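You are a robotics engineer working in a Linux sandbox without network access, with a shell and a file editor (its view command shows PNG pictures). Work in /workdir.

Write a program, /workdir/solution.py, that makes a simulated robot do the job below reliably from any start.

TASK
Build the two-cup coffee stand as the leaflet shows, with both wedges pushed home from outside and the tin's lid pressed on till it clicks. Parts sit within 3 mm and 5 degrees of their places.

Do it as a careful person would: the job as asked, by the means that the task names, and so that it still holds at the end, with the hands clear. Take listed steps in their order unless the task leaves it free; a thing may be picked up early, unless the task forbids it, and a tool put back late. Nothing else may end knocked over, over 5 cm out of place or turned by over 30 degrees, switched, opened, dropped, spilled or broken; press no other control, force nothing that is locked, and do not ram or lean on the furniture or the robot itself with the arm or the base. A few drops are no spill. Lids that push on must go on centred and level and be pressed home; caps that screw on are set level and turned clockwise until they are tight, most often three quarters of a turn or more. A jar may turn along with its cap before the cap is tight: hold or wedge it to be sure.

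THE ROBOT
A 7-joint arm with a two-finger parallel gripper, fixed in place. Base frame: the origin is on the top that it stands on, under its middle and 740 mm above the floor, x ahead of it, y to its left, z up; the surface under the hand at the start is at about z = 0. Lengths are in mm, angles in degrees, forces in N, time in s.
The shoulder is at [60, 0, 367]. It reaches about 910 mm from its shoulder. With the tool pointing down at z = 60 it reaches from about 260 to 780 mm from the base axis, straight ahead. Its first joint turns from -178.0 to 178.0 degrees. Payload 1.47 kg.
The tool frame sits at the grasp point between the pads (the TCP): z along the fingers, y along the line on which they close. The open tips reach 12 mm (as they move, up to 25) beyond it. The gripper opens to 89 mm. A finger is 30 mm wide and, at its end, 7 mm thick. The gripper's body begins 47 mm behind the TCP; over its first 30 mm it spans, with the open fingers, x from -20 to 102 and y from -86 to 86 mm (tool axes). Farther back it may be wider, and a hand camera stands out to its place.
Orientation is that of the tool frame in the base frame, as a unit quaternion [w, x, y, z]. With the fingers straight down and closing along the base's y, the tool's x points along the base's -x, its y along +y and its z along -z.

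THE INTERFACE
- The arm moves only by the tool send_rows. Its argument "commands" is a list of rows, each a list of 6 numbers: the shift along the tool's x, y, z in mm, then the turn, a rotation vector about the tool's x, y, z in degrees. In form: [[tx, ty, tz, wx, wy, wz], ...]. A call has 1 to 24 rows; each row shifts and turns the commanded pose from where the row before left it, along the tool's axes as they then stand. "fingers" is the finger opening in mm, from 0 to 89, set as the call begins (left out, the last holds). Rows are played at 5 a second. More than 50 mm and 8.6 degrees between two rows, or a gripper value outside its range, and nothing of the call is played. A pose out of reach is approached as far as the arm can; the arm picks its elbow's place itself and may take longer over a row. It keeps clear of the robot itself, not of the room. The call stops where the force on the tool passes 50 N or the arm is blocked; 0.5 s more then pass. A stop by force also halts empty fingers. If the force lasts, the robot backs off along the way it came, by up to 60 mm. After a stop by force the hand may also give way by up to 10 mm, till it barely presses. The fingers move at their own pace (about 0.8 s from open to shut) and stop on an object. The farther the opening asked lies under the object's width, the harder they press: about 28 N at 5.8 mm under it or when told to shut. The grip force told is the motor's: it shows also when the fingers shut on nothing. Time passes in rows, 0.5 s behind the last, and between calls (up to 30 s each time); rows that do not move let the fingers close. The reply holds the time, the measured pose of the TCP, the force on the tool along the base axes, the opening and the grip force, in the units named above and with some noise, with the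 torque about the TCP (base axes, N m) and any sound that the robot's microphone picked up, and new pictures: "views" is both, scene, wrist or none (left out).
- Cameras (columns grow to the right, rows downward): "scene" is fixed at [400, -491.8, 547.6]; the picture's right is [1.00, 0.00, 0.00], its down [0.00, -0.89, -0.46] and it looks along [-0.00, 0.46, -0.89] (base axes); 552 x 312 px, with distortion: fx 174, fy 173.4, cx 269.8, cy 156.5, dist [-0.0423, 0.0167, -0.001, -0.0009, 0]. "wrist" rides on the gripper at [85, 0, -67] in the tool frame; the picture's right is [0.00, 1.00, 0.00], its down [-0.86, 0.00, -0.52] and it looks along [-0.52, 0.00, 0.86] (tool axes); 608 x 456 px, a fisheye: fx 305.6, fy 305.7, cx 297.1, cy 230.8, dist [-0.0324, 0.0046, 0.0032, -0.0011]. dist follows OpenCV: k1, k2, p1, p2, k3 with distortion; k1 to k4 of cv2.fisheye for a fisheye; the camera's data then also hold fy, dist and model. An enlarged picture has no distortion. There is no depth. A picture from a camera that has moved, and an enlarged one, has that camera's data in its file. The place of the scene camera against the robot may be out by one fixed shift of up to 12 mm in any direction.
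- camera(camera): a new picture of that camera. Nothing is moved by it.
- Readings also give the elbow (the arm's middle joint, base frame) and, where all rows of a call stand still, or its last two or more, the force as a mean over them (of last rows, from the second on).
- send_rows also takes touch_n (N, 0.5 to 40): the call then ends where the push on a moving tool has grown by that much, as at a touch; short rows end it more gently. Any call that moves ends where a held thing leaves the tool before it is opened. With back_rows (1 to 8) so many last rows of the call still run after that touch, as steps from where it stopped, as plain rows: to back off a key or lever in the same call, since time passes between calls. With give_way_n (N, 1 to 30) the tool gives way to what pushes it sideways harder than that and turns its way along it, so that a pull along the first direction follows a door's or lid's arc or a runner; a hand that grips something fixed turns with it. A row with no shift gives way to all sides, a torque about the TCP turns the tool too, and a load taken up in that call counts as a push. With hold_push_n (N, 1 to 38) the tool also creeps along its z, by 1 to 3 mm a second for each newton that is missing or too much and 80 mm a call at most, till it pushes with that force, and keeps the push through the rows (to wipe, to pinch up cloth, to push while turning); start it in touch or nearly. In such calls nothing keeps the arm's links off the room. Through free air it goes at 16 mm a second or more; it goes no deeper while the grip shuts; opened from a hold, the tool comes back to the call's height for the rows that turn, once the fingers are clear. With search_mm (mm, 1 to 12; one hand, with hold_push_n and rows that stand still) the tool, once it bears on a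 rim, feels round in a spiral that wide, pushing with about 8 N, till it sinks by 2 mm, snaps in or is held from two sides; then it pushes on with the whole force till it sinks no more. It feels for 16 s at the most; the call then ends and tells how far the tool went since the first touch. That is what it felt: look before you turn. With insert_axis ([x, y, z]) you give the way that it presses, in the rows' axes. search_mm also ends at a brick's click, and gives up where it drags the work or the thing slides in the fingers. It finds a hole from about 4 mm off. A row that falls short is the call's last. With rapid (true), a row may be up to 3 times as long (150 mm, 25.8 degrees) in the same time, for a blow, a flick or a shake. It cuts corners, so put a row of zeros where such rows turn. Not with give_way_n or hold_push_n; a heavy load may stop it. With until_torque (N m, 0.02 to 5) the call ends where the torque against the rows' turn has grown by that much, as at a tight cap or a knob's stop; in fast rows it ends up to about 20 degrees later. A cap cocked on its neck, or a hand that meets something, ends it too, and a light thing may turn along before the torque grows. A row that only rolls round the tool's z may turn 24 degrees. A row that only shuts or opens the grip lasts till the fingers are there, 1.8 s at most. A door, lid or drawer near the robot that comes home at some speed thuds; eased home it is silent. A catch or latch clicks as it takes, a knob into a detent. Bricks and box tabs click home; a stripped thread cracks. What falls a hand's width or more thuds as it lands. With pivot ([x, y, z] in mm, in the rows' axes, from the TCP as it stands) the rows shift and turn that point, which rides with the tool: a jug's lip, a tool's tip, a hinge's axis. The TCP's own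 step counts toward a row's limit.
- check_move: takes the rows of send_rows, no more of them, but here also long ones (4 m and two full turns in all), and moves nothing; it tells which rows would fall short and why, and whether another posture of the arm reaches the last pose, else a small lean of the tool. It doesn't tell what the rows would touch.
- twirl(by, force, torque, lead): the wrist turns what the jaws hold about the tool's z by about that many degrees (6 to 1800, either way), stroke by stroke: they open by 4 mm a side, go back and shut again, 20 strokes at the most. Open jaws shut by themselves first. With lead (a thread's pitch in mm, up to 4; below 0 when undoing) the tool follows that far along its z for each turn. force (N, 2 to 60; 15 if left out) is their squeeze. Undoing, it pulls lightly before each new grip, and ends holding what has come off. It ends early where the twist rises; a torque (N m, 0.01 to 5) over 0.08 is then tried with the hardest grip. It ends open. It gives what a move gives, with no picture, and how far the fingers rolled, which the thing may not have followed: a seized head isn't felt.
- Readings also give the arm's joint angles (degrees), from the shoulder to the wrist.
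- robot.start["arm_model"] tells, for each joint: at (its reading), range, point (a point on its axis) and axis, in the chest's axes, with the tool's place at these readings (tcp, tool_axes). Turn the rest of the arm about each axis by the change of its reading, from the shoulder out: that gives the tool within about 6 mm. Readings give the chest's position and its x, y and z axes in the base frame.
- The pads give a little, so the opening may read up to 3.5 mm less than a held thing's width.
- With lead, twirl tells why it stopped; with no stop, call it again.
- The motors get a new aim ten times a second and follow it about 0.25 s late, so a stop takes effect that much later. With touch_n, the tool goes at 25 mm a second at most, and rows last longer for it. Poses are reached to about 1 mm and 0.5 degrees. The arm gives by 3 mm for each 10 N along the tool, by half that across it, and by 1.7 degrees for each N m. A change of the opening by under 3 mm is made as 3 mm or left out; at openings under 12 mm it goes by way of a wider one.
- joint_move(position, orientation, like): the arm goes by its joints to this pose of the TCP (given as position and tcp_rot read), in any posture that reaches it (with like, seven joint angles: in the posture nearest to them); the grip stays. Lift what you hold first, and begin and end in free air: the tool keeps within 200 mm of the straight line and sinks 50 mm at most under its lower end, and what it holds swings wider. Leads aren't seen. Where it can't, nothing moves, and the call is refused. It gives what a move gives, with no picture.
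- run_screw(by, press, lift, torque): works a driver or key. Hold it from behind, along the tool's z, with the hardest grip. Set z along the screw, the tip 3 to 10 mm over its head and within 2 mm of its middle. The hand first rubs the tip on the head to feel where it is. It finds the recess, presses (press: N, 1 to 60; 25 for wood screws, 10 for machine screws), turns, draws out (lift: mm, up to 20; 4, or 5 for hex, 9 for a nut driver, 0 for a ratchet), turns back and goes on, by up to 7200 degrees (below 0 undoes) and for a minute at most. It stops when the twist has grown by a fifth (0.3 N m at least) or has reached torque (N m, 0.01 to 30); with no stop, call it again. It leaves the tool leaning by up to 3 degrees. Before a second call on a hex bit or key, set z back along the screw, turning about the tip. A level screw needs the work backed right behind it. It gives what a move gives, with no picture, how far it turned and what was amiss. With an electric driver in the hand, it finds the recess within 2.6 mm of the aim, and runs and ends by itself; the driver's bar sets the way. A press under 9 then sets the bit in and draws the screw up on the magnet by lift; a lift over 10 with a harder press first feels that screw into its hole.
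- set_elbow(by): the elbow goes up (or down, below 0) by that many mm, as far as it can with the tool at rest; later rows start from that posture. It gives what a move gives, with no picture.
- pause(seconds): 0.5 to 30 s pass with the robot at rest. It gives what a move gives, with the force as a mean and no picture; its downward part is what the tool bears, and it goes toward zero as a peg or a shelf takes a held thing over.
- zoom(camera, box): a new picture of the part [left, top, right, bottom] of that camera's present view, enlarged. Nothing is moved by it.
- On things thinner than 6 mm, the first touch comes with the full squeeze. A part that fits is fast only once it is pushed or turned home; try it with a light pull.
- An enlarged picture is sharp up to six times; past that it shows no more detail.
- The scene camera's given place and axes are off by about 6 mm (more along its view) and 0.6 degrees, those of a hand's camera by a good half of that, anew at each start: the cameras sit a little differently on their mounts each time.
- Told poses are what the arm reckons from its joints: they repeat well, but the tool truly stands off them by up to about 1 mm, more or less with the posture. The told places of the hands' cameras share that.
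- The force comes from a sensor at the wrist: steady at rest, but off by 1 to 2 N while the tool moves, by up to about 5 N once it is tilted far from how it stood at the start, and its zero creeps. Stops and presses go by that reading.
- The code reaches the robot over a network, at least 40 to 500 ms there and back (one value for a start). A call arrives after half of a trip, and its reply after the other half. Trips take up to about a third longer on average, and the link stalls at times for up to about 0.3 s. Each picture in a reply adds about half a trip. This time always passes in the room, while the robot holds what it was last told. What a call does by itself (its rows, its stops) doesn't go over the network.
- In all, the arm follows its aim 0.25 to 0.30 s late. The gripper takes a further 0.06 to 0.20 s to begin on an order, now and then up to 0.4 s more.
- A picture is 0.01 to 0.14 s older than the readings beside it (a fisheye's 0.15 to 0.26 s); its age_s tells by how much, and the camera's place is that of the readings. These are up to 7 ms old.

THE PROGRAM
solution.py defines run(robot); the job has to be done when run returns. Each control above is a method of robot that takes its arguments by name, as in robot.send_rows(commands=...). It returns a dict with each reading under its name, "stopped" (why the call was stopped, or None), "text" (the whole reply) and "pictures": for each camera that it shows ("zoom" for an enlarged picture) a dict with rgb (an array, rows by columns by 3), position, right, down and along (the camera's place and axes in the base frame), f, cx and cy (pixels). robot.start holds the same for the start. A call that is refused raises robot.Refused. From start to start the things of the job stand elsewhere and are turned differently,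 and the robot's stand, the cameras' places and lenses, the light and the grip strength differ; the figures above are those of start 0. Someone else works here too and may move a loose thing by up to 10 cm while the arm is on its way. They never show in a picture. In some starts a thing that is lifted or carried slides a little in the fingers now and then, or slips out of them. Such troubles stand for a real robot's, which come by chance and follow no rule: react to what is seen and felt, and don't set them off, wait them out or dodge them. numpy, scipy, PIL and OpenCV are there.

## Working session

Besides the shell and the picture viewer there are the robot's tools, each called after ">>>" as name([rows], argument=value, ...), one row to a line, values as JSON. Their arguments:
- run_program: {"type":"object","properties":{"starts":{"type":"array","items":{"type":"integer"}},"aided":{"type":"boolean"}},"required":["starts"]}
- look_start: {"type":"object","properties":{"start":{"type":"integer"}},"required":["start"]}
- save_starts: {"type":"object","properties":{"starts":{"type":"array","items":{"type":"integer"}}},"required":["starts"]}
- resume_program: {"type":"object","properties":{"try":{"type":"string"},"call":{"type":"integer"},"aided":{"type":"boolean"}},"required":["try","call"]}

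Start 0 reads:
t: 0.0
position: [170.8, -328.7, 352.8]
tcp_rot: [0.0, 0.0, 1.0, 0.0]
force: [0.0, 0.0, 0.0]
moment: [0.0, 0.0, 0.0]
gripper_width: 88.7
finger_force: 0.1
joint angles: [-76.1, -25.0, 4.1, 136.7, 1.9, 68.2, 107.0]
elbow: [45.0, 75.0, 654.8]
chest position: [-0.1, -0.1, 367.0]
chest axes: [[1.0, -0.0002, 0.0], [0.0002, 1.0, 0.0], [0.0, 0.0, 1.0]]
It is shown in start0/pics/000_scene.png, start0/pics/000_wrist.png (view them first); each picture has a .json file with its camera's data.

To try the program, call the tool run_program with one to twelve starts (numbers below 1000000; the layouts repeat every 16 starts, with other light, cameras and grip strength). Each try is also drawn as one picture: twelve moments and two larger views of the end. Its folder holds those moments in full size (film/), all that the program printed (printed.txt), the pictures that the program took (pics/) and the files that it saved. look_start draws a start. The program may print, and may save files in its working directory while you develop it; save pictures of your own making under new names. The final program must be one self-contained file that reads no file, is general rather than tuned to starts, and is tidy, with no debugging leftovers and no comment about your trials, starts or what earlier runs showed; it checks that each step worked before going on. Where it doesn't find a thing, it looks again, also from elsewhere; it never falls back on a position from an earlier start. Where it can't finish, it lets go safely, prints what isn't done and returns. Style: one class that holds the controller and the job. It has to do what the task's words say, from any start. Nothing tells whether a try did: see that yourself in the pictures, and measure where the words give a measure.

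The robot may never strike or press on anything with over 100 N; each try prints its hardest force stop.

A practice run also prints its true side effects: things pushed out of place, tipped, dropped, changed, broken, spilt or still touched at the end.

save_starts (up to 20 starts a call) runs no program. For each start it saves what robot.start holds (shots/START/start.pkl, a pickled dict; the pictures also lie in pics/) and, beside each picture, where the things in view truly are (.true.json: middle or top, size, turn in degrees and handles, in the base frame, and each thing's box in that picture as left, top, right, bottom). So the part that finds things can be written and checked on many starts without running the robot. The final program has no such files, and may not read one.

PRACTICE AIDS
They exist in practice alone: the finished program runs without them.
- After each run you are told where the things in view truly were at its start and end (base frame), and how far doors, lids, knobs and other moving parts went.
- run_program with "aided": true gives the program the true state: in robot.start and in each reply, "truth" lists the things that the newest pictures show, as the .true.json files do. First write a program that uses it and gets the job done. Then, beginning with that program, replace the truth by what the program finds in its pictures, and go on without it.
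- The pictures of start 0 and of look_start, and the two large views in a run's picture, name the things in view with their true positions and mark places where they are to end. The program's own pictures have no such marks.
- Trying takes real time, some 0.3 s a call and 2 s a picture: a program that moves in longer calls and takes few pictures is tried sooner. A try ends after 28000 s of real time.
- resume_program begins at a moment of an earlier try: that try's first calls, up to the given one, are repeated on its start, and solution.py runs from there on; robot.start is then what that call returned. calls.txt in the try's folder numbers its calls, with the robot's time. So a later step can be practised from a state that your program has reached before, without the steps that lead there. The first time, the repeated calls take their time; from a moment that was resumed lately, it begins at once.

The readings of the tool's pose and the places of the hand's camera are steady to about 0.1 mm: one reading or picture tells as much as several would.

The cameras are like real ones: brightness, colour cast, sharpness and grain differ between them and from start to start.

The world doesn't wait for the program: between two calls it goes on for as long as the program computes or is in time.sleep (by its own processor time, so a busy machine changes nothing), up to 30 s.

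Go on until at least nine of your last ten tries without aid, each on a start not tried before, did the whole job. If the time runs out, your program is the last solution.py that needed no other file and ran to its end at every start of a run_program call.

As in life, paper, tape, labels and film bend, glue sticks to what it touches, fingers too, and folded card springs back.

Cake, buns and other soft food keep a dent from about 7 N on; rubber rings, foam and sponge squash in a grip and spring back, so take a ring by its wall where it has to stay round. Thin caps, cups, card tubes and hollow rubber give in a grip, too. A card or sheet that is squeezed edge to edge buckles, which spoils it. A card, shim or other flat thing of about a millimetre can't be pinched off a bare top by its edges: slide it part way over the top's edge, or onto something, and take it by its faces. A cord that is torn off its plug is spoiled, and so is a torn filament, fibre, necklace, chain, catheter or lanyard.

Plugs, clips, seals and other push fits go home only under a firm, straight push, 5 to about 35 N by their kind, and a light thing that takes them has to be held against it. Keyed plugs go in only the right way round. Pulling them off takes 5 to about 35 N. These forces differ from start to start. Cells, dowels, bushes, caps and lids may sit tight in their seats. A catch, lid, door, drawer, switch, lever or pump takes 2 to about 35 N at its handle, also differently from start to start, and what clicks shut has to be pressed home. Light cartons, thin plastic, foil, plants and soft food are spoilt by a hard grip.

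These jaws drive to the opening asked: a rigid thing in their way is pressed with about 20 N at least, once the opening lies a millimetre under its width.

```bash
cd /workdir; ls -laR . | head -50; for f in start0/pics/*.json; do echo $f; cat $f; echo; done; nproc; free -g; python3 -c "import cv2, scipy, numpy; print(cv2.__version__, scipy.__version__, numpy.__version__)"
```

```text
.:
total 16
drwxr-xr-x  4 agent agent 4096 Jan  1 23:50 .
drwxr-xr-x 22 root  root  4096 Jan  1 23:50 ..
drwxr-xr-x  2 agent agent 4096 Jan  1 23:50 pics
drwxr-xr-x  3 agent agent 4096 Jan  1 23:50 start0

./pics:
total 8
drwxr-xr-x 2 agent agent 4096 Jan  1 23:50 .
drwxr-xr-x 4 agent agent 4096 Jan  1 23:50 ..

./start0:
total 12
drwxr-xr-x 3 agent agent 4096 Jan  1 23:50 .
drwxr-xr-x 4 agent agent 4096 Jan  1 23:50 ..
drwxr-xr-x 2 agent agent 4096 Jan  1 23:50 pics

./start0/pics:
total 588
drwxr-xr-x 2 agent agent   4096 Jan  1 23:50 .
drwxr-xr-x 3 agent agent   4096 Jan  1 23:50 ..
-rw-r--r-- 1 agent agent    270 Jan  1  1970 000_scene.json
-rw-r--r-- 1 agent agent 230506 Jan  1  1970 000_scene.png
-rw-r--r-- 1 agent agent    270 Jan  1  1970 000_wrist.json
-rw-r--r-- 1 agent agent 352240 Jan  1  1970 000_wrist.png
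start0/pics/000_scene.json
{"position": [400.0, -491.8, 547.6], "right": [1.0, 0.004, 0.0], "down": [0.0036, -0.8891, -0.4577], "along": [-0.0018, 0.4577, -0.8891], "f": 174.0, "cx": 269.8, "cy": 156.5, "fy": 173.4, "dist": [-0.0423, 0.0167, -0.001, -0.0009, 0], "model": "radial", "age_s": 0.078}
start0/pics/000_wrist.json
{"position": [84.4, -329.0, 420.4], "right": [-0.0005, 1.0, -0.0002], "down": [0.8563, 0.0006, 0.5165], "along": [0.5165, 0.0001, -0.8563], "f": 305.6, "cx": 297.1, "cy": 230.8, "fy": 305.7, "dist": [-0.0324, 0.0046, 0.0032, -0.0011], "model": "fisheye", "age_s": 0.228}
2
               total        used        free      shared  buff/cache   available
Mem:               3           0           3           0           0           3
Swap:              0           0           0
4.12.0 1.16.1 2.3.5
```

View /workdir/start0/pics/000_scene.png

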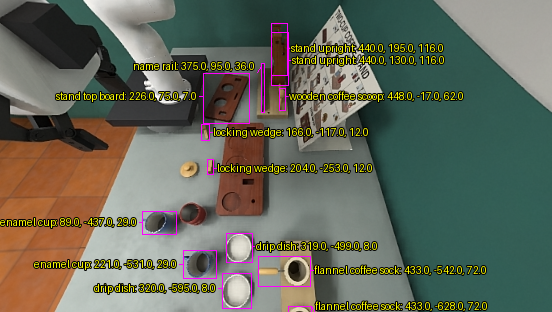

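View /workdir/start0/pics/000_wrist.png

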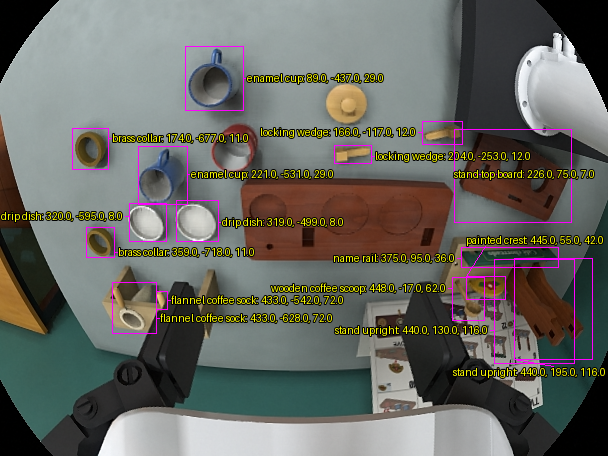

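>>> save_starts(starts=[0,1,2,3,4,5,6,7,8,9,10,11,12,13,14,15])

```text
shots/0: start.pkl, pics/000_scene.true.json, pics/000_wrist.true.json
shots/1: start.pkl, pics/000_scene.true.json, pics/000_wrist.true.json
shots/2: start.pkl, pics/000_scene.true.json, pics/000_wrist.true.json
shots/3: start.pkl, pics/000_scene.true.json, pics/000_wrist.true.json
shots/4: start.pkl, pics/000_scene.true.json, pics/000_wrist.true.json
shots/5: start.pkl, pics/000_scene.true.json, pics/000_wrist.true.json
shots/6: start.pkl, pics/000_scene.true.json, pics/000_wrist.true.json
shots/7: start.pkl, pics/000_scene.true.json, pics/000_wrist.true.json
shots/8: start.pkl, pics/000_scene.true.json, pics/000_wrist.true.json
shots/9: start.pkl, pics/000_scene.true.json, pics/000_wrist.true.json
shots/10: start.pkl, pics/000_scene.true.json, pics/000_wrist.true.json
shots/11: start.pkl, pics/000_scene.true.json, pics/000_wrist.true.json
shots/12: start.pkl, pics/000_scene.true.json, pics/000_wrist.true.json
shots/13: start.pkl, pics/000_scene.true.json, pics/000_wrist.true.json
shots/14: start.pkl, pics/000_scene.true.json, pics/000_wrist.true.json
shots/15: start.pkl, pics/000_scene.true.json, pics/000_wrist.true.json
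```

>>> look_start(start=1)

```text
t: 0.0
position: [296.1, -202.6, 314.9]
tcp_rot: [0.0, 0.0, 1.0, 0.0]
force: [0.0, 0.0, 0.0]
moment: [0.0, 0.0, 0.0]
gripper_width: 88.8
finger_force: 0.0
joint angles: [-46.8, -31.2, 5.5, 147.5, 3.1, 63.6, 136.5]
elbow: [-9.0, 80.9, 645.0]
chest position: [0.0, 0.1, 367.3]
chest axes: [[1.0, -0.0002, 0.0], [0.0002, 1.0, 0.0], [0.0, 0.0, 1.0]]
pictures: runs/002_start1/pics/000_scene.png, runs/002_start1/pics/000_wrist.png
```

```bash
cd /workdir; ls -R shots/0 runs; cat shots/0/pics/000_scene.true.json; echo; cat shots/0/pics/000_wrist.true.json; python3 -c "
import pickle
d=pickle.load(open('shots/0/start.pkl','rb'))
for k,v in d.items():
    if k=='pictures':
        for c,p in v.items(): print(c,{a:(b.shape if hasattr(b,'shape') and b.ndim>1 else b) for a,b in p.items()})
    else: print(k,v)
"
```

```text
runs:
002_start1

runs/002_start1:
pics

runs/002_start1/pics:
000_scene.json
000_scene.png
000_wrist.json
000_wrist.png

shots/0:
pics
start.pkl

shots/0/pics:
000_scene.json
000_scene.png
000_scene.true.json
000_wrist.json
000_wrist.png
000_wrist.true.json
{"time_s": 0.0, "things": [{"name": "drip dish", "centre": [319.0, -499.0, 8.0], "size": [70.0, 70.0, 15.0], "yaw": -92.0, "tilt": 0, "foot_top_z": [0.0, 15.0], "box": [226, 233, 252, 262]}, {"name": "enamel cup", "centre": [89.0, -437.0, 29.0], "size": [56.0, 77.0, 58.0], "yaw": -98.0, "tilt": 0, "foot_top_z": [0.0, 58.0], "box": [142, 211, 176, 234]}, {"name": "stand upright", "centre": [440.0, 195.0, 116.0], "size": [18.0, 58.0, 219.0], "yaw": -90.0, "tilt": 0, "foot_top_z": [6.0, 225.0], "box": [271, 23, 287, 75]}, {"name": "locking wedge", "centre": [166.0, -117.0, 12.0], "size": [52.0, 14.0, 24.0], "yaw": -71.0, "tilt": 0, "foot_top_z": [0.0, 24.0], "box": [201, 124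, 209, 140]}, {"name": "brass collar", "centre": [174.0, -677.0, 11.0], "size": [60.0, 60.0, 21.0], "yaw": -53.0, "tilt": 0, "foot_top_z": [0.0, 21.0]}, {"name": "flannel coffee sock", "centre": [433.0, -542.0, 72.0], "size": [54.0, 107.0, 106.0], "yaw": -90.0, "tilt": 0, "foot_top_z": [19.0, 125.0], "box": [258, 256, 310, 286]}, {"name": "drip dish", "centre": [320.0, -595.0, 8.0], "size": [70.0, 70.0, 15.0], "yaw": -90.0, "tilt": 0, "foot_top_z": [0.0, 15.0], "box": [222, 273, 251, 308]}, {"name": "enamel cup", "centre": [221.0, -531.0, 29.0], "size": [56.0, 77.0, 58.0], "yaw": -107.0, "tilt": 0, "foot_top_z": [0.0, 58.0], "box": [183, 250, 216, 278]}, {"name": "stand upright", "centre": [440.0, 130.0, 116.0], "size": [18.0, 58.0, 219.0], "yaw": -90.0, "tilt": 0, "foot_top_z": [6.0, 225.0], "box": [271, 32, 288, 85]}, {"name": "locking wedge", "centre": [204.0, -253.0, 12.0], "size": [52.0, 14.0, 24.0], "yaw": 97.0, "tilt": 0, "foot_top_z": [0.0, 24.0], "box": [207, 159, 213, 174]}, {"name": "brass collar", "centre": [359.0, -718.0, 11.0], "size": [60.0, 60.0, 21.0], "yaw": -63.0, "tilt": 0, "foot_top_z": [0.0, 21.0]}, {"name": "flannel coffee sock", "centre": [433.0, -628.0, 72.0], "size": [54.0, 107.0, 106.0], "yaw": -90.0, "tilt": 0, "foot_top_z": [19.0, 125.0], "box": [288, 306, 311, 314]}, {"name": "name rail", "centre": [375.0, 95.0, 36.0], "size": [252.0, 8.0, 48.0], "yaw": -90.0, "tilt": 0, "foot_top_z": [12.0, 60.0], "box": [261, 63, 264, 112]}, {"name": "stand top board", "centre": [226.0, 75.0, 7.0], "size": [260.0, 115.0, 14.0], "yaw": -103.0, "tilt": 0, "foot_top_z": [0.0, 14.0], "box": [203, 73, 249, 123]}, {"name": "painted crest", "centre": [445.0, 55.0, 42.0], "size": [90.0, 6.0, 60.0], "yaw": -90.0, "tilt": 0, "foot_top_z": [12.0, 72.0]}, {"name": "wooden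 coffee scoop", "centre": [448.0, -17.0, 62.0], "size": [34.0, 17.0, 115.0], "yaw": -90.0, "tilt": 0, "foot_top_z": [5.0, 120.0], "box": [279, 88, 285, 110]}]}
{"time_s": 0.0, "things": [{"name": "drip dish", "centre": [319.0, -499.0, 8.0], "size": [70.0, 70.0, 15.0], "yaw": -92.0, "tilt": 0, "foot_top_z": [0.0, 15.0], "box": [176, 200, 218, 241]}, {"name": "enamel cup", "centre": [89.0, -437.0, 29.0], "size": [56.0, 77.0, 58.0], "yaw": -98.0, "tilt": 0, "foot_top_z": [0.0, 58.0], "box": [185, 46, 243, 110]}, {"name": "stand upright", "centre": [440.0, 195.0, 116.0], "size": [18.0, 58.0, 219.0], "yaw": -90.0, "tilt": 0, "foot_top_z": [6.0, 225.0], "box": [514, 258, 592, 359]}, {"name": "locking wedge", "centre": [166.0, -117.0, 12.0], "size": [52.0, 14.0, 24.0], "yaw": -71.0, "tilt": 0, "foot_top_z": [0.0, 24.0], "box": [422, 121, 462, 144]}, {"name": "brass collar", "centre": [174.0, -677.0, 11.0], "size": [60.0, 60.0, 21.0], "yaw": -53.0, "tilt": 0, "foot_top_z": [0.0, 21.0], "box": [72, 128, 108, 169]}, {"name": "flannel coffee sock", "centre": [433.0, -542.0, 72.0], "size": [54.0, 107.0, 106.0], "yaw": -90.0, "tilt": 0, "foot_top_z": [19.0, 125.0], "box": [156, 291, 167, 309]}, {"name": "drip dish", "centre": [320.0, -595.0, 8.0], "size": [70.0, 70.0, 15.0], "yaw": -90.0, "tilt": 0, "foot_top_z": [0.0, 15.0], "box": [129, 203, 166, 241]}, {"name": "enamel cup", "centre": [221.0, -531.0, 29.0], "size": [56.0, 77.0, 58.0], "yaw": -107.0, "tilt": 0, "foot_top_z": [0.0, 58.0], "box": [138, 146, 187, 204]}, {"name": "stand upright", "centre": [440.0, 130.0, 116.0], "size": [18.0, 58.0, 219.0], "yaw": -90.0, "tilt": 0, "foot_top_z": [6.0, 225.0], "box": [494, 259, 574, 363]}, {"name": "locking wedge", "centre": [204.0, -253.0, 12.0], "size": [52.0, 14.0, 24.0], "yaw": 97.0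, "tilt": 0, "foot_top_z": [0.0, 24.0], "box": [334, 145, 371, 163]}, {"name": "brass collar", "centre": [359.0, -718.0, 11.0], "size": [60.0, 60.0, 21.0], "yaw": -63.0, "tilt": 0, "foot_top_z": [0.0, 21.0], "box": [86, 227, 114, 257]}, {"name": "flannel coffee sock", "centre": [433.0, -628.0, 72.0], "size": [54.0, 107.0, 106.0], "yaw": -90.0, "tilt": 0, "foot_top_z": [19.0, 125.0], "box": [112, 282, 156, 333]}, {"name": "name rail", "centre": [375.0, 95.0, 36.0], "size": [252.0, 8.0, 48.0], "yaw": -90.0, "tilt": 0, "foot_top_z": [12.0, 60.0], "box": [461, 247, 558, 267]}, {"name": "stand top board", "centre": [226.0, 75.0, 7.0], "size": [260.0, 115.0, 14.0], "yaw": -103.0, "tilt": 0, "foot_top_z": [0.0, 14.0], "box": [454, 129, 571, 222]}, {"name": "painted crest", "centre": [445.0, 55.0, 42.0], "size": [90.0, 6.0, 60.0], "yaw": -90.0, "tilt": 0, "foot_top_z": [12.0, 72.0], "box": [466, 276, 505, 299]}, {"name": "wooden coffee scoop", "centre": [448.0, -17.0, 62.0], "size": [34.0, 17.0, 115.0], "yaw": -90.0, "tilt": 0, "foot_top_z": [5.0, 120.0], "box": [452, 277, 484, 320]}]}stopped None
text t: 0.0
position: [170.8, -328.7, 352.8]
tcp_rot: [0.0, 0.0, 1.0, 0.0]
force: [0.0, 0.0, 0.0]
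moment: [0.0, 0.0, 0.0]
gripper_width: 88.7
finger_force: 0.1
joint angles: [-76.1, -25.0, 4.1, 136.7, 1.9, 68.2, 107.0]
elbow: [45.0, 75.0, 654.8]
chest position: [-0.1, -0.1, 367.0]
chest axes: [[1.0, -0.0002, 0.0], [0.0002, 1.0, 0.0], [0.0, 0.0, 1.0]]
t 0.0
position [170.8, -328.7, 352.8]
tcp_rot [0.0, 0.0, 1.0, 0.0]
force [0.0, 0.0, 0.0]
moment [0.0, 0.0, 0.0]
gripper_width 88.7
finger_force 0.1
joint angles [-76.1, -25.0, 4.1, 136.7, 1.9, 68.2, 107.0]
elbow [45.0, 75.0, 654.8]
chest position [-0.1, -0.1, 367.0]
chest axes [[1.0, -0.0002, 0.0], [0.0002, 1.0, 0.0], [0.0, 0.0, 1.0]]
scene {'position': array([ 400. , -491.8,  547.6]), 'right': array([1.   , 0.004, 0.   ]), 'down': array([ 0.0036, -0.8891, -0.4577]), 'along': array([-0.0018,  0.4577, -0.8891]), 'f': 174.0, 'cx': 269.8, 'cy': 156.5, 'fy': 173.4, 'dist': array([-0.0423,  0.0167, -0.001 , -0.0009,  0.    ]), 'model': 'radial', 'age_s': 0.078, 'rgb': (312, 552, 3)}
wrist {'position': array([  84.4, -329. ,  420.4]), 'right': array([-5.e-04,  1.e+00, -2.e-04]), 'down': array([8.563e-01, 6.000e-04, 5.165e-01]), 'along': array([ 5.165e-01,  1.000e-04, -8.563e-01]), 'f': 305.6, 'cx': 297.1, 'cy': 230.8, 'fy': 305.7, 'dist': array([-0.0324,  0.0046,  0.0032, -0.0011]), 'model': 'fisheye', 'age_s': 0.228, 'rgb': (456, 608, 3)}
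arm_model {'at': [-76.11, -25.01, 4.12, 136.71, 1.86, 68.23, 106.96], 'range': [[-175.0, 175.0], [-116.0, 118.0], [-175.0, 175.0], [-3.0, 181.0], [-175.0, 175.0], [-95.0, 178.0], [-175.0, 175.0]], 'point': [[60.0, 0.0, 0.0], [60.0, 0.0, 0.0], [30.3, 120.2, 265.6], [45.3, 75.1, 287.7], [148.8, -256.0, 232.7], [148.8, -256.0, 232.7], [170.9, -328.7, 135.7]], 'axis': [[0.0, 0.0, 1.0], [0.9707, 0.2401, 0.0], [-0.1015, 0.4103, 0.9063], [0.9526, 0.3027, -0.0304], [0.2706, -0.8885, -0.3706], [0.9566, 0.2914, -0.0002], [-0.0001, -0.0004, -1.0]], 'slides': [False, False, False, False, False, False, False], 'tcp': [170.9, -328.8, -14.1], 'tool_axes': [[-1.0, 0.0003, 0.0001], [0.0003, 1.0, -0.0004], [-0.0001, -0.0004, -1.0]]}
```

View /workdir/runs/002_start1/pics/000_scene.png

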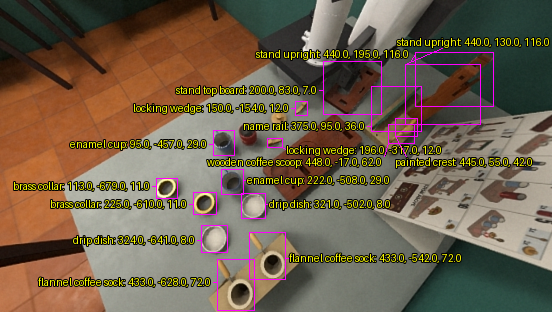

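View /workdir/runs/002_start1/pics/000_wrist.png

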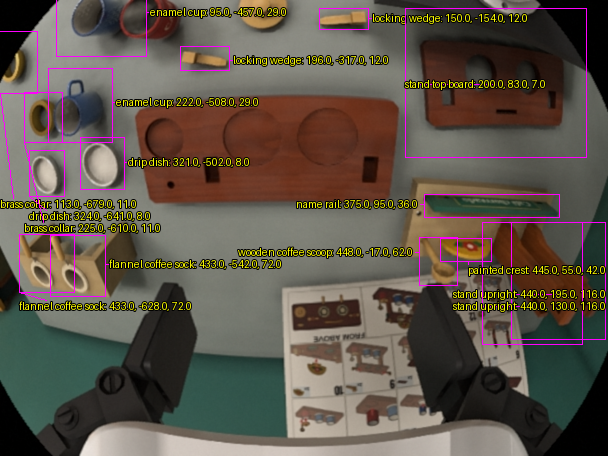

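```bash
cd /workdir; mkdir -p tmp; cat > tools.py <<'EOF'
import pickle, json, numpy as np, cv2
def load(s): return pickle.load(open(f'/workdir/shots/{s}/start.pkl','rb'))
def truth(s):
    return json.load(open(f'/workdir/shots/{s}/pics/000_wrist.true.json'))['things']
def montage(ims, cols, path, scale=1.0):
    ims=[cv2.resize(i,None,fx=scale,fy=scale,interpolation=cv2.INTER_AREA if scale<1 else cv2.INTER_CUBIC) if scale!=1 else i for i in ims]
    h=max(i.shape[0] for i in ims); w=max(i.shape[1] for i in ims)
    rows=(len(ims)+cols-1)//cols
    out=np.zeros((rows*h,cols*w,3),np.uint8)
    for k,i in enumerate(ims):
        if i.ndim==2: i=np.dstack([i]*3)
        out[(k//cols)*h:(k//cols)*h+i.shape[0],(k%cols)*w:(k%cols)*w+i.shape[1]]=i
    cv2.imwrite(path,out[...,::-1])
EOF
python3 -c "
from tools import *
montage([load(s)['pictures']['wrist']['rgb'] for s in range(16)],4,'tmp/w.png',0.8)
montage([load(s)['pictures']['scene']['rgb'] for s in range(16)],4,'tmp/s.png',0.85)
for s in range(16):
    d=load(s); print(s,d['position'],d['joint angles'],d['chest position'],d['pictures']['scene']['position'],d['pictures']['scene']['f'],d['pictures']['wrist']['f'])
import collections
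T=collections.defaultdict(list)
for s in range(16):
    c=collections.Counter()
    for t in truth(s):
        T[t['name']+str(c[t['name']])].append((t['centre'][0],t['centre'][1],t['yaw'],t['size'])); c[t['name']]+=1
for k,v in T.items():
    print(k,set(tuple(a[3]) for a in v)); print('   ',[tuple(int(b) for b in a[:3]) for a in v])
"
```

```text
0 [170.8, -328.7, 352.8] [-76.1, -25.0, 4.1, 136.7, 1.9, 68.2, 107.0] [-0.1, -0.1, 367.0] [ 400.  -491.8  547.6] 174.0 305.6
1 [296.1, -202.6, 314.9] [-46.8, -31.2, 5.5, 147.5, 3.1, 63.6, 136.5] [0.0, 0.1, 367.3] [ 395.  -496.   546.8] 174.0 305.6
2 [304.2, -396.6, 296.2] [-58.6, 1.2, 0.2, 120.8, 0.0, 58.1, 121.7] [0.0, 0.1, 367.0] [ 396.4 -642.9  547.5] 187.9 305.6
3 [323.5, -164.1, 302.1] [-53.6, -32.3, 19.8, 148.9, 11.8, 62.3, 137.7] [-0.2, 0.2, 366.9] [ 394.2 -643.4  707.9] 243.6 305.6
4 [387.0, -254.1, 356.7] [-39.1, -11.7, 1.1, 124.4, 0.3, 67.2, 141.9] [-0.1, -0.0, 367.1] [  51.4 -641.9  707.6] 226.6 305.6
5 [280.1, -393.4, 297.9] [-61.1, -1.7, 0.3, 123.9, 0.0, 57.8, 119.3] [0.0, 0.1, 367.0] [224.  488.1 550.7] 208.1 305.6
6 [211.2, -399.6, 317.8] [-72.8, -7.3, 3.5, 126.5, 0.5, 60.9, 110.5] [0.0, 0.0, 367.0] [ 392.7 -643.9  708.3] 218.8 305.6
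7 [452.0, -100.1, 284.5] [-103.3, -54.4, 72.8, 130.1, 52.3, 78.9, 124.7] [-0.1, -0.1, 366.7] [ 224.8 -642.2  548.1] 174.0 305.6
8 [462.6, -11.2, 275.8] [79.4, -37.2, -72.8, 133.2, -39.4, 65.5, -150.5] [-0.0, -0.1, 366.9] [  54.2 -493.7  707.3] 198.3 305.6
9 [407.8, -313.2, 276.1] [-35.7, 3.0, -6.4, 122.3, 0.4, 54.8, 137.7] [-0.1, -0.1, 367.2] [  59.  -496.8  708.4] 216.1 305.6
10 [441.1, -140.6, 325.8] [-59.8, -15.0, 36.8, 129.6, 10.0, 62.8, 151.4] [-0.0, -0.0, 367.0] [ 229.1 -498.7  708.1] 174.0 305.6
11 [439.5, -161.4, 327.3] [-58.5, -12.9, 33.2, 128.3, 7.9, 62.9, 150.4] [0.0, -0.0, 366.9] [  55.  -494.8  707.1] 193.2 305.6
12 [197.3, -452.6, 308.9] [-72.5, 1.7, -0.6, 118.1, 0.0, 60.2, 106.9] [0.0, -0.1, 367.1] [ 396.3 -643.   707.5] 267.7 305.6
13 [190.5, -310.8, 305.6] [-71.6, -24.7, 4.0, 144.4, 1.9, 60.3, 111.2] [0.0, 0.1, 367.0] [ 394.3 -643.2  707.9] 251.0 305.6
14 [444.4, -130.0, 318.7] [-106.3, -51.5, 68.9, 126.8, 47.5, 81.5, 122.7] [-0.0, -0.0, 367.1] [ 224.2 -496.8  706.4] 193.8 305.6
15 [143.4, -330.5, 357.6] [-81.7, -26.5, 5.1, 137.1, 2.4, 69.3, 101.9] [0.1, 0.1, 367.0] [ 224.3 -643.9  707.2] 218.2 305.6
drip dish0 {(70.0, 70.0, 15.0)}
    [(319, -499, -92), (321, -502, -84), (293, -504, -81), (300, -479, -98), (292, -509, -89), (314, -381, -102), (288, -476, -95), (317, -505, -87), (291, -500, -86), (327, -492, -86), (293, -472, -100), (299, -488, -70), (322, -479, -87), (320, -499, -95), (206, -501, -121), (321, -486, -90)]
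enamel cup0 {(56.0, 77.0, 58.0)}
    [(89, -437, -98), (95, -457, -95), (82, -439, -86), (88, -462, -67), (161, -476, -110), (172, -382, -75), (179, -472, -117), (171, -470, -78), (141, -500, -102), (109, -482, -58), (169, -500, -80), (168, -510, -67), (193, -511, -76), (223, -474, -101), (88, -468, -108), (79, -367, -65)]
stand upright0 {(18.0, 58.0, 219.0)}
    [(440, 195, -90), (440, 195, -90), (440, 195, -90), (440, 195, -90), (440, 195, -90), (440, 295, -90), (440, 195, -90), (440, 195, -90), (440, 195, -90), (440, 195, -90), (440, 195, -90), (440, 195, -90), (440, 195, -90), (440, 195, -90), (440, 195, -90), (440, 195, -90)]
locking wedge0 {(52.0, 14.0, 24.0)}
    [(166, -117, -71), (150, -154, -82), (88, -182, -57), (123, -173, -68), (131, -173, -73), (181, -31, -86), (212, -118, -92), (158, -212, -89), (189, -60, -67), (197, -127, -120), (132, -154, -68), (143, -185, -66), (117, -148, -112), (177, -135, -83), (157, -159, -91), (173, -106, -83)]
brass collar0 {(60.0, 60.0, 21.0)}
    [(174, -677, -53), (113, -679, -62), (157, -723, -81), (233, -695, -86), (214, -725, -113), (229, -626, -103), (221, -719, -117), (226, -627, -115), (203, -713, -114), (214, -732, -74), (184, -715, -68), (161, -698, -104), (104, -691, -70), (109, -639, -112), (188, -711, -89), (187, -724, -121)]
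flannel coffee sock0 {(54.0, 107.0, 106.0)}
    [(433, -542, -90), (433, -542, -90), (433, -542, -90), (433, -542, -90), (433, -542, -90), (433, -442, -90), (433, -542, -90), (433, -542, -90), (433, -542, -90), (433, -542, -90), (433, -542, -90), (433, -542, -90), (434, -542, -90), (433, -542, -90), (433, -542, -90), (433, -542, -90)]
drip dish1 {(70.0, 70.0, 15.0)}
    [(320, -595, -90), (324, -641, -82), (300, -629, -81), (251, -589, -106), (307, -600, -97), (279, -478, -88), (266, -607, -76), (322, -629, -82), (317, -592, -86), (302, -595, -59), (286, -611, -87), (279, -605, -84), (295, -574, -100), (290, -591, -95), (312, -501, -80), (322, -579, -86)]
enamel cup1 {(56.0, 77.0, 58.0)}
    [(221, -531, -107), (222, -508, -97), (141, -593, -113), (121, -567, -98), (180, -594, -81), (129, -475, -102), (163, -602, -73), (122, -613, -84), (127, -603, -98), (161, -575, -85), (126, -614, -60), (173, -605, -110), (148, -596, -89), (108, -494, -117), (144, -608, -91), (94, -577, -83)]
stand upright1 {(18.0, 58.0, 219.0)}
    [(440, 130, -90), (440, 130, -90), (440, 130, -90), (440, 130, -90), (440, 130, -90), (440, 230, -90), (440, 130, -90), (440, 130, -90), (440, 130, -90), (440, 130, -90), (440, 130, -90), (440, 130, -90), (440, 130, -90), (440, 130, -90), (440, 130, -90), (440, 130, -90)]
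locking wedge1 {(52.0, 14.0, 24.0)}
    [(204, -253, 97), (196, -317, 74), (200, -306, 86), (186, -195, 61), (183, -182, 108), (219, -174, 89), (136, -248, 98), (188, -171, 90), (192, -181, 76), (188, -285, 89), (203, -187, 73), (205, -206, 88), (183, -200, 107), (146, -215, 93), (199, -165, 60), (177, -214, 86)]
brass collar1 {(60.0, 60.0, 21.0)}
    [(359, -718, -63), (225, -610, -79), (270, -722, -87), (375, -719, -104), (312, -721, -102), (330, -613, -111), (311, -712, -81), (309, -738, -63), (323, -685, -112), (321, -719, -97), (353, -721, -104), (311, -707, -97), (251, -705, -112), (204, -707, -73), (337, -733, -82), (216, -617, -63)]
flannel coffee sock1 {(54.0, 107.0, 106.0)}
    [(433, -628, -90), (433, -628, -90), (433, -628, -90), (433, -628, -90), (433, -628, -90), (433, -528, -90), (433, -628, -90), (433, -628, -90), (433, -628, -90), (433, -628, -90), (433, -628, -90), (433, -628, -90), (434, -628, -90), (433, -628, -90), (433, -628, -90), (433, -628, -90)]
name rail0 {(252.0, 8.0, 48.0)}
    [(375, 95, -90), (375, 95, -90), (375, 95, -90), (375, 95, -90), (375, 95, -90), (375, 195, -90), (375, 95, -90), (375, 95, -90), (375, 95, -90), (375, 95, -90), (375, 95, -90), (375, 95, -90), (375, 95, -90), (375, 95, -90), (375, 95, -90), (375, 95, -90)]
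stand top board0 {(260.0, 115.0, 14.0)}
    [(226, 75, -103), (200, 83, -81), (206, 70, -92), (234, 112, -105), (241, 97, -86), (217, 198, -115), (217, 67, -84), (220, 80, -107), (255, 139, -100), (220, 111, -72), (250, 107, -79), (247, 101, -83), (219, 123, -108), (216, 112, -98), (221, 117, -79), (207, 125, -88)]
painted crest0 {(90.0, 6.0, 60.0)}
    [(445, 55, -90), (445, 55, -90), (445, 55, -90), (445, 55, -90), (445, 55, -90), (445, 155, -90), (445, 55, -90), (445, 55, -90), (445, 55, -90), (445, 55, -90), (445, 55, -90), (445, 55, -90), (445, 55, -90), (445, 55, -90), (445, 55, -90), (445, 55, -90)]
wooden coffee scoop0 {(34.0, 17.0, 115.0)}
    [(448, -17, -90), (448, -17, -90), (448, -17, -90), (448, -17, -90), (448, -17, -90), (448, 83, -90), (448, -17, -90), (448, -17, -90), (448, -17, -90), (448, -17, -90), (448, -17, -90), (448, -17, -90), (448, -17, -90), (448, -17, -90), (448, -17, -90), (448, -17, -90)]
```

View /workdir/tmp/w.png

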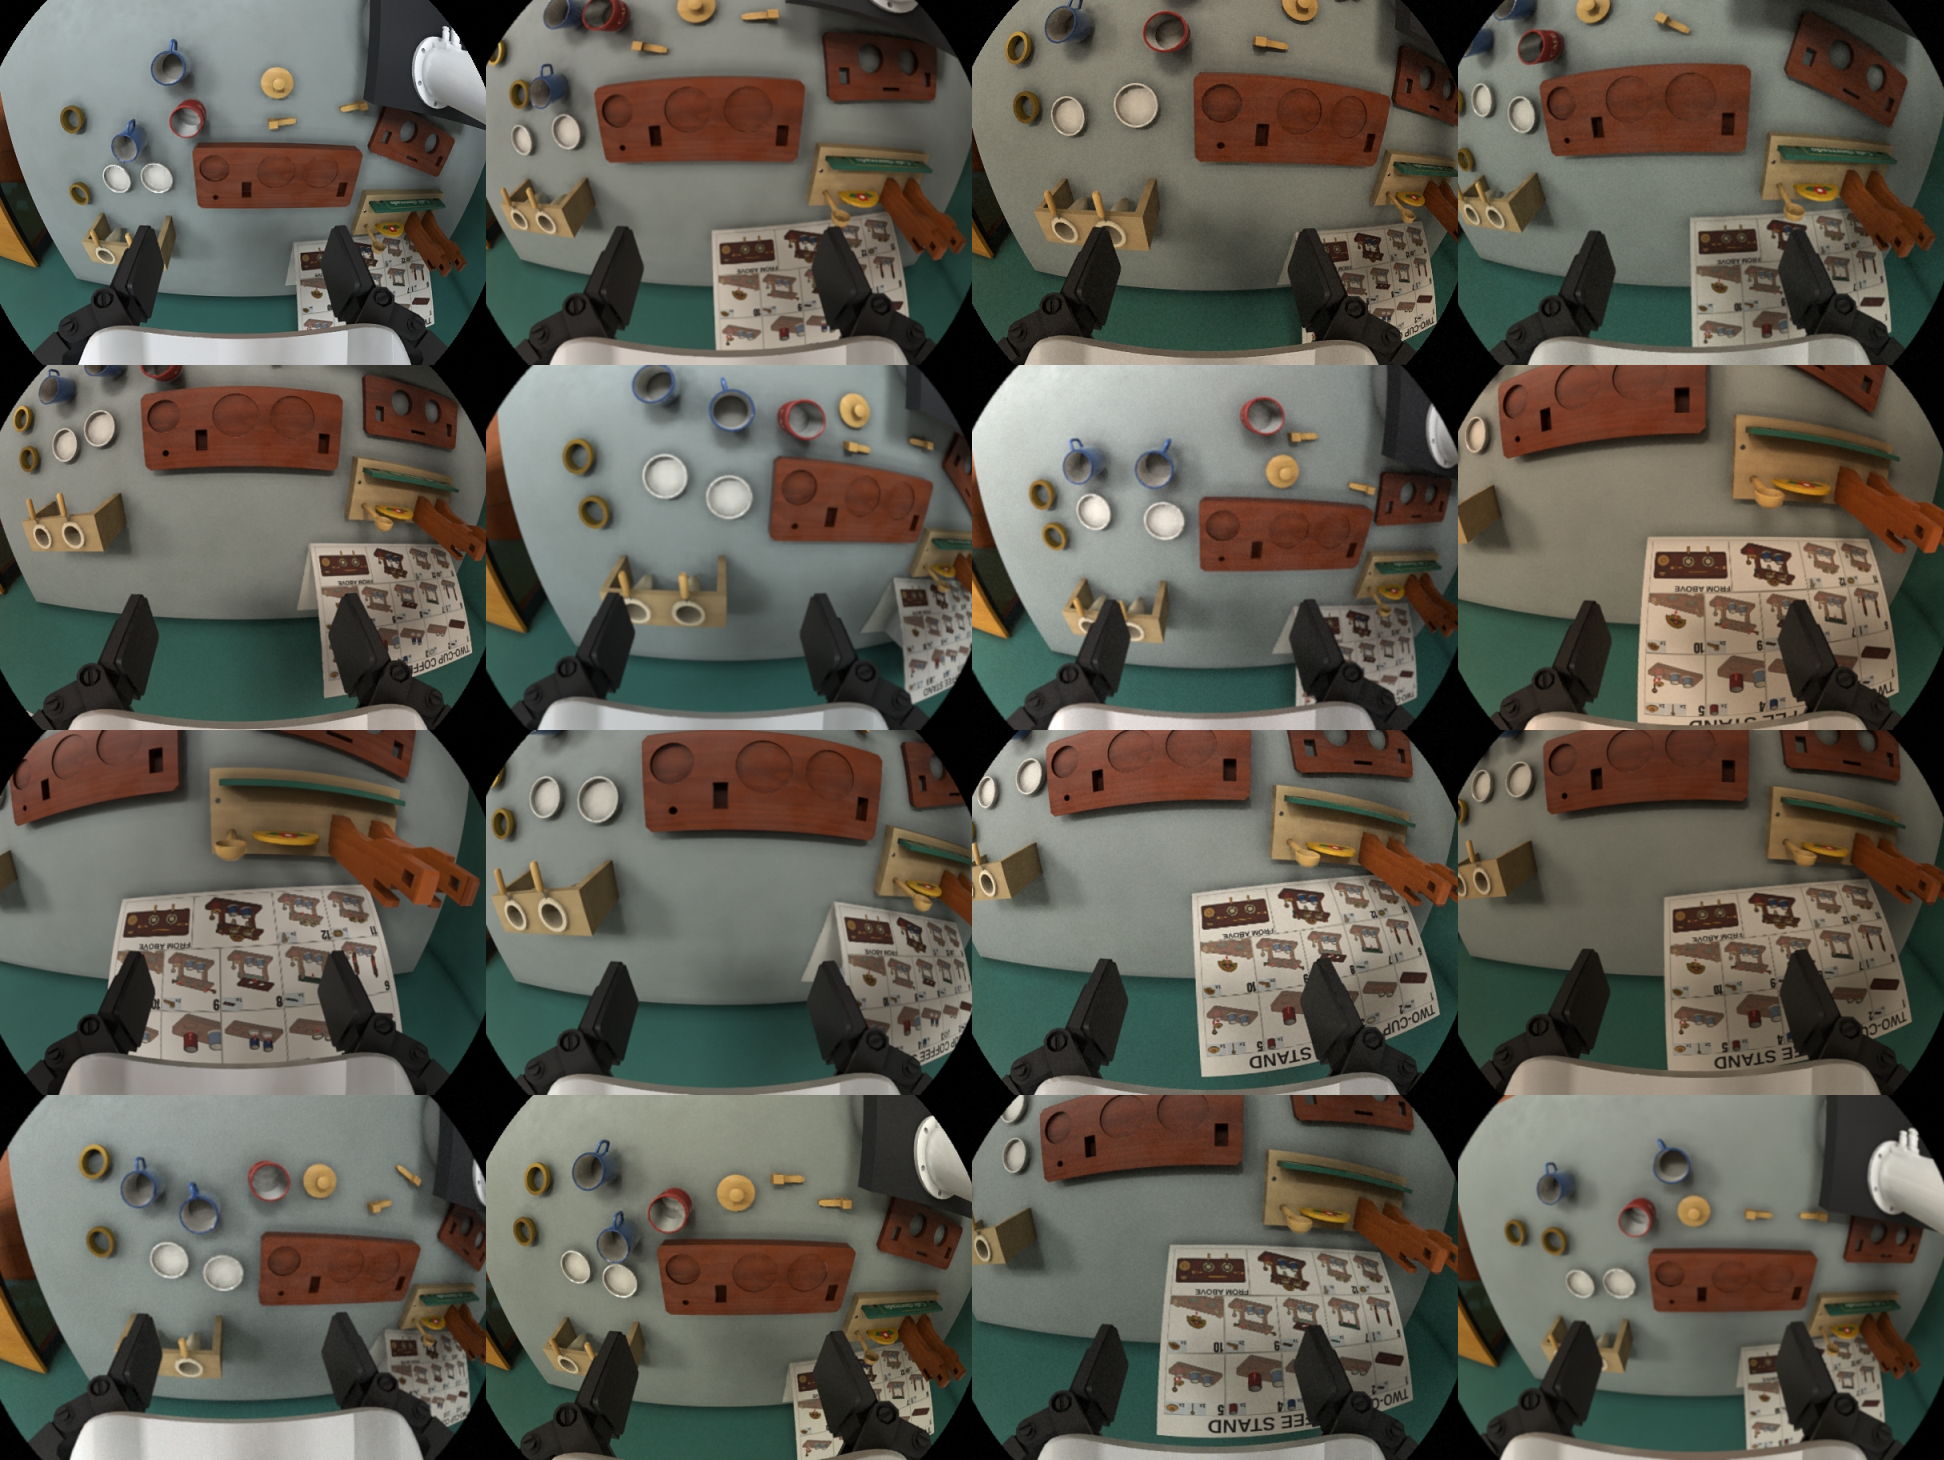

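```bash
cd /workdir; cat > basic.py <<'EOF'
import numpy as np, cv2, pickle
from scipy.spatial.transform import Rotation as Rot

def quatR(q): return Rot.from_quat([q[1],q[2],q[3],q[0]]).as_matrix()
def Rz(a): return Rot.from_euler('z',a,degrees=True).as_matrix()
def Ry(a): return Rot.from_euler('y',a,degrees=True).as_matrix()
def Rx(a): return Rot.from_euler('x',a,degrees=True).as_matrix()
DOWN=np.diag([-1.,1.,-1.])
def ori(yaw=0,tilt=0): return Rz(yaw)@Ry(-tilt)@DOWN

class Arm:
    def __init__(s,robot):
        s.r=robot; s.take(robot.start); s.n=0; s.log=[]
    def take(s,rep):
        if 'position' in rep:
            s.rep=rep; s.p=np.array(rep['position'],float); s.R=quatR(rep['tcp_rot'])
        return rep
    def rows(s,p,R,step=45,turn=8,p0=None,R0=None):
        p0=s.p if p0 is None else p0; R0=s.R if R0 is None else R0
        rv=Rot.from_matrix(R0.T@R).as_rotvec(); d=np.array(p,float)-p0
        n=int(max(1,np.ceil(np.linalg.norm(d)/step),np.ceil(np.degrees(np.linalg.norm(rv))/turn)))
        out=[];Rc=R0
        for i in range(n):
            out.append([float(v) for v in list(Rc.T@d/n)+list(np.degrees(rv)/n)])
            Rc=Rc@Rot.from_rotvec(rv/n).as_matrix()
        return out
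    def go(s,p,R=None,step=45,turn=8,**kw):
        R=s.R if R is None else R
        rows=s.rows(p,R,step,turn)
        while rows:
            rep=s.take(s.r.send_rows(commands=rows[:24],**kw)); rows=rows[24:]
            if rep['stopped']: print('STOP',rep['stopped']); break
        print('go',np.round(p,1),'->',s.p,'ang',round(np.degrees(Rot.from_matrix(s.R.T@R).magnitude()),2),'q',rep['joint angles'],'F',rep['force'],'t',rep['t'])
        return rep
    def pic(s,name,cam='wrist',box=None):
        rep=s.r.camera(camera=cam) if box is None else s.r.zoom(camera=cam,box=[int(b) for b in box])
        p=rep['pictures'][cam if box is None else 'zoom']
        d=dict(p); d['tcp']=s.p.copy(); d['R']=s.R.copy(); d['truth']=rep.get('truth'); d['text']=rep['text']
        pickle.dump(d,open(name+'.pkl','wb')); cv2.imwrite(name+'.png',p['rgb'][...,::-1])
        return rep
EOF
cat basic.py > solution.py; cat >> solution.py <<'EOF'
def run(robot):
    a=Arm(robot)
    print(robot.start.get('truth'))
    a.go([400,-100,380],ori(0,0))
    rep=a.go([470,-60,400],ori(0,55))
    print(rep['text']); print(rep.keys())
    rep=a.pic('leaf0'); print(rep['text'],rep.keys())
    for i,(u,v) in enumerate([(u,v) for v in (0,110,220) for u in (100,240,380)]):
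        rep=a.pic(f'leafz{i}',box=[u,v,u+160,v+120])
    print(rep['text'],{k:v for k,v in rep['pictures']['zoom'].items() if k!='rgb'},rep['pictures']['zoom']['rgb'].shape)
EOF
```

```text
(no output)
```

>>> run_program(starts=[0], aided=true)

```text
start 0: the program ran to its end; ended at 8 s after 12 calls; force stops 0; side effects: none; picture: runs/003_start0/film.png
truly, at the start (base frame, mm): drip dish middle [319.0, -499.0, 8.0], turned -92.0 degrees; enamel cup middle [89.0, -437.0, 29.0], turned -98.0 degrees; stand upright middle [440.0, 195.0, 116.0], turned -90.0 degrees; locking wedge middle [166.0, -117.0, 12.0], turned -71.0 degrees; brass collar middle [174.0, -677.0, 11.0], turned -53.0 degrees; flannel coffee sock middle [433.0, -542.0, 72.0], turned -90.0 degrees; drip dish middle [320.0, -595.0, 8.0], turned -90.0 degrees; enamel cup middle [221.0, -531.0, 29.0], turned -107.0 degrees; stand upright middle [440.0, 130.0, 116.0], turned -90.0 degrees; locking wedge middle [204.0, -253.0, 12.0], turned 97.0 degrees; brass collar middle [359.0, -718.0, 11.0], turned -63.0 degrees; flannel coffee sock middle [433.0, -628.0, 72.0], turned -90.0 degrees; name rail middle [375.0, 95.0, 36.0], turned -90.0 degrees; stand top board middle [226.0, 75.0, 7.0], turned -103.0 degrees; painted crest middle [445.0, 55.0, 42.0], turned -90.0 degrees; wooden coffee scoop middle [448.0, -17.0, 62.0], turned -90.0 degrees
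truly, at the end (base frame, mm): drip dish middle [319.0, -499.0, 8.0], turned -92.0 degrees; enamel cup middle [89.0, -437.0, 29.0], turned -98.0 degrees; stand upright middle [440.0, 195.0, 116.0], turned -90.0 degrees; locking wedge middle [166.0, -117.0, 12.0], turned -71.0 degrees; flannel coffee sock middle [433.0, -542.0, 72.0], turned -90.0 degrees; drip dish middle [320.0, -595.0, 8.0], turned -90.0 degrees; enamel cup middle [221.0, -531.0, 29.0], turned -107.0 degrees; stand upright middle [440.0, 130.0, 116.0], turned -90.0 degrees; locking wedge middle [204.0, -253.0, 12.0], turned 97.0 degrees; flannel coffee sock middle [433.0, -628.0, 72.0], turned -90.0 degrees; name rail middle [375.0, 95.0, 36.0], turned -90.0 degrees; stand top board middle [226.0, 75.0, 7.0], turned -103.0 degrees; wooden coffee scoop middle [448.0, -17.0, 62.0], turned -90.0 degrees; small coffee tin middle [189.0, -415.0, 31.0], turned -79.0 degrees; coffee tin lid middle [133.0, -265.0, 14.0], turned -94.0 degrees; leaflet middle [598.0, 19.0, 133.0], turned -88.0 degrees
entre': [221.0, -531.0, 29.0], 'size': [56.0, 77.0, 58.0], 'yaw': -107.0, 'tilt': 0, 'foot_top_z': [0.0, 58.0]}, {'name': 'stand upright', 'centre': [440.0, 130.0, 116.0], 'size': [18.0, 58.0, 219.0], 'yaw': -90.0, 'tilt': 0, 'foot_top_z': [6.0, 225.0]}, {'name': 'locking wedge', 'centre': [204.0, -253.0, 12.0], 'size': [52.0, 14.0, 24.0], 'yaw': 97.0, 'tilt': 0, 'foot_top_z': [0.0, 24.0]}, {'name': 'brass collar', 'centre': [359.0, -718.0, 11.0], 'size': [60.0, 60.0, 21.0], 'yaw': -63.0, 'tilt': 0, 'foot_top_z': [0.0, 21.0]}, {'name': 'flannel coffee sock', 'centre': [433.0, -628.0, 72.0], 'size': [54.0, 107.0, 106.0], 'yaw': -90.0, 'tilt': 0, 'foot_top_z': [19.0, 125.0]}, {'name': 'name rail', 'centre': [375.0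, 95.0, 36.0], 'size': [252.0, 8.0, 48.0], 'yaw': -90.0, 'tilt': 0, 'foot_top_z': [12.0, 60.0]}, {'name': 'stand top board', 'centre': [226.0, 75.0, 7.0], 'size': [260.0, 115.0, 14.0], 'yaw': -103.0, 'tilt': 0, 'foot_top_z': [0.0, 14.0]}, {'name': 'painted crest', 'centre': [445.0, 55.0, 42.0], 'size': [90.0, 6.0, 60.0], 'yaw': -90.0, 'tilt': 0, 'foot_top_z': [12.0, 72.0]}, {'name': 'wooden coffee scoop', 'centre': [448.0, -17.0, 62.0], 'size': [34.0, 17.0, 115.0], 'yaw': -90.0, 'tilt': 0, 'foot_top_z': [5.0, 120.0]}]
go [ 400 -100  380] -> [399.4 -99.7 379.6] ang 0.11 q [-60.9, -31.1, 36.2, 131.0, 18.3, 75.7, 146.5] F [-0.2, -0.1, 0.2] t 2.4
go [470 -60 400] -> [470.3 -60.5 400.7] ang 0.21 q [-70.6, -70.2, 48.7, 158.6, 97.0, 58.5, 107.3] F [-0.1, 0.1, 0.0] t 5.1
t: 5.1
position: [470.3, -60.5, 400.7]
tcp_rot: [0.463, -0.001, 0.886, 0.0]
force: [-0.1, 0.1, 0.0]
moment: [-0.02, -0.01, -0.01]
gripper_width: 88.7
finger_force: 0.0
joint angles: [-70.6, -70.2, 48.7, 158.6, 97.0, 58.5, 107.3]
elbow: [10.1, 262.0, 499.0]
joints allow a turn about the tool's z of: [30.0, -290.0]
chest position: [-0.1, -0.1, 367.0]
chest axes: [[1.0, 0.0, 0.0], [0.0, 1.0, 0.0], [0.0, 0.0, 1.0]]
dict_keys(['stopped', 'text', 't', 'position', 'tcp_rot', 'force', 'moment', 'gripper_width', 'finger_force', 'joint angles', 'elbow', "joints allow a turn about the tool's z of", 'chest position', 'chest axes', 'truth', 'pictures'])
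taken dict_keys(['stopped', 'text', 'taken', 'truth', 'pictures'])
2.34 times; it has an f, cx and cy of its own {'position': array([365.4, -61.2, 368.4]), 'right': array([-0.0043,  1.    , -0.0011]), 'down': array([0.0654, 0.0013, 0.9979]), 'along': array([ 0.9979,  0.0042, -0.0654]), 'f': 716.2, 'cx': -199.9, 'cy': 139.2, 'age_s': 0.241} (608, 608, 3)
```

```bash
cd /workdir; ls runs/003_start0 runs/003_start0/*/; cat runs/003_start0/calls.txt
```

```text
runs/003_start0:
calls.txt
film
film.png
leaf0.pkl
leaf0.png
leafz0.pkl
leafz0.png
leafz1.pkl
leafz1.png
leafz2.pkl
leafz2.png
leafz3.pkl
leafz3.png
leafz4.pkl
leafz4.png
leafz5.pkl
leafz5.png
leafz6.pkl
leafz6.png
leafz7.pkl
leafz7.png
leafz8.pkl
leafz8.png
pics
printed.txt
solution.py

runs/003_start0/film/:
00_0s.png
01_0s.png
02_0s.png
03_5s.png
04_5s.png
05_5s.png
06_5s.png
07_5s.png
08_5s.png
09_8s.png
10_8s.png
11_8s.png

runs/003_start0/pics/:
000_scene.json
000_scene.png
000_wrist.json
000_wrist.png
004_wrist.json
004_wrist.png
005_zoom.json
005_zoom.png
006_zoom.json
006_zoom.png
007_zoom.json
007_zoom.png
008_zoom.json
008_zoom.png
009_zoom.json
009_zoom.png
010_zoom.json
010_zoom.png
011_zoom.json
011_zoom.png
012_zoom.json
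012_zoom.png
013_zoom.json
013_zoom.png
1 2.4 s send_rows
2 5.1 s send_rows
3 5.2 s camera
4 5.5 s zoom
5 5.8 s zoom
6 6.0 s zoom
7 6.4 s zoom
8 6.6 s zoom
9 6.9 s zoom
10 7.2 s zoom
11 7.5 s zoom
12 7.7 s zoom
```

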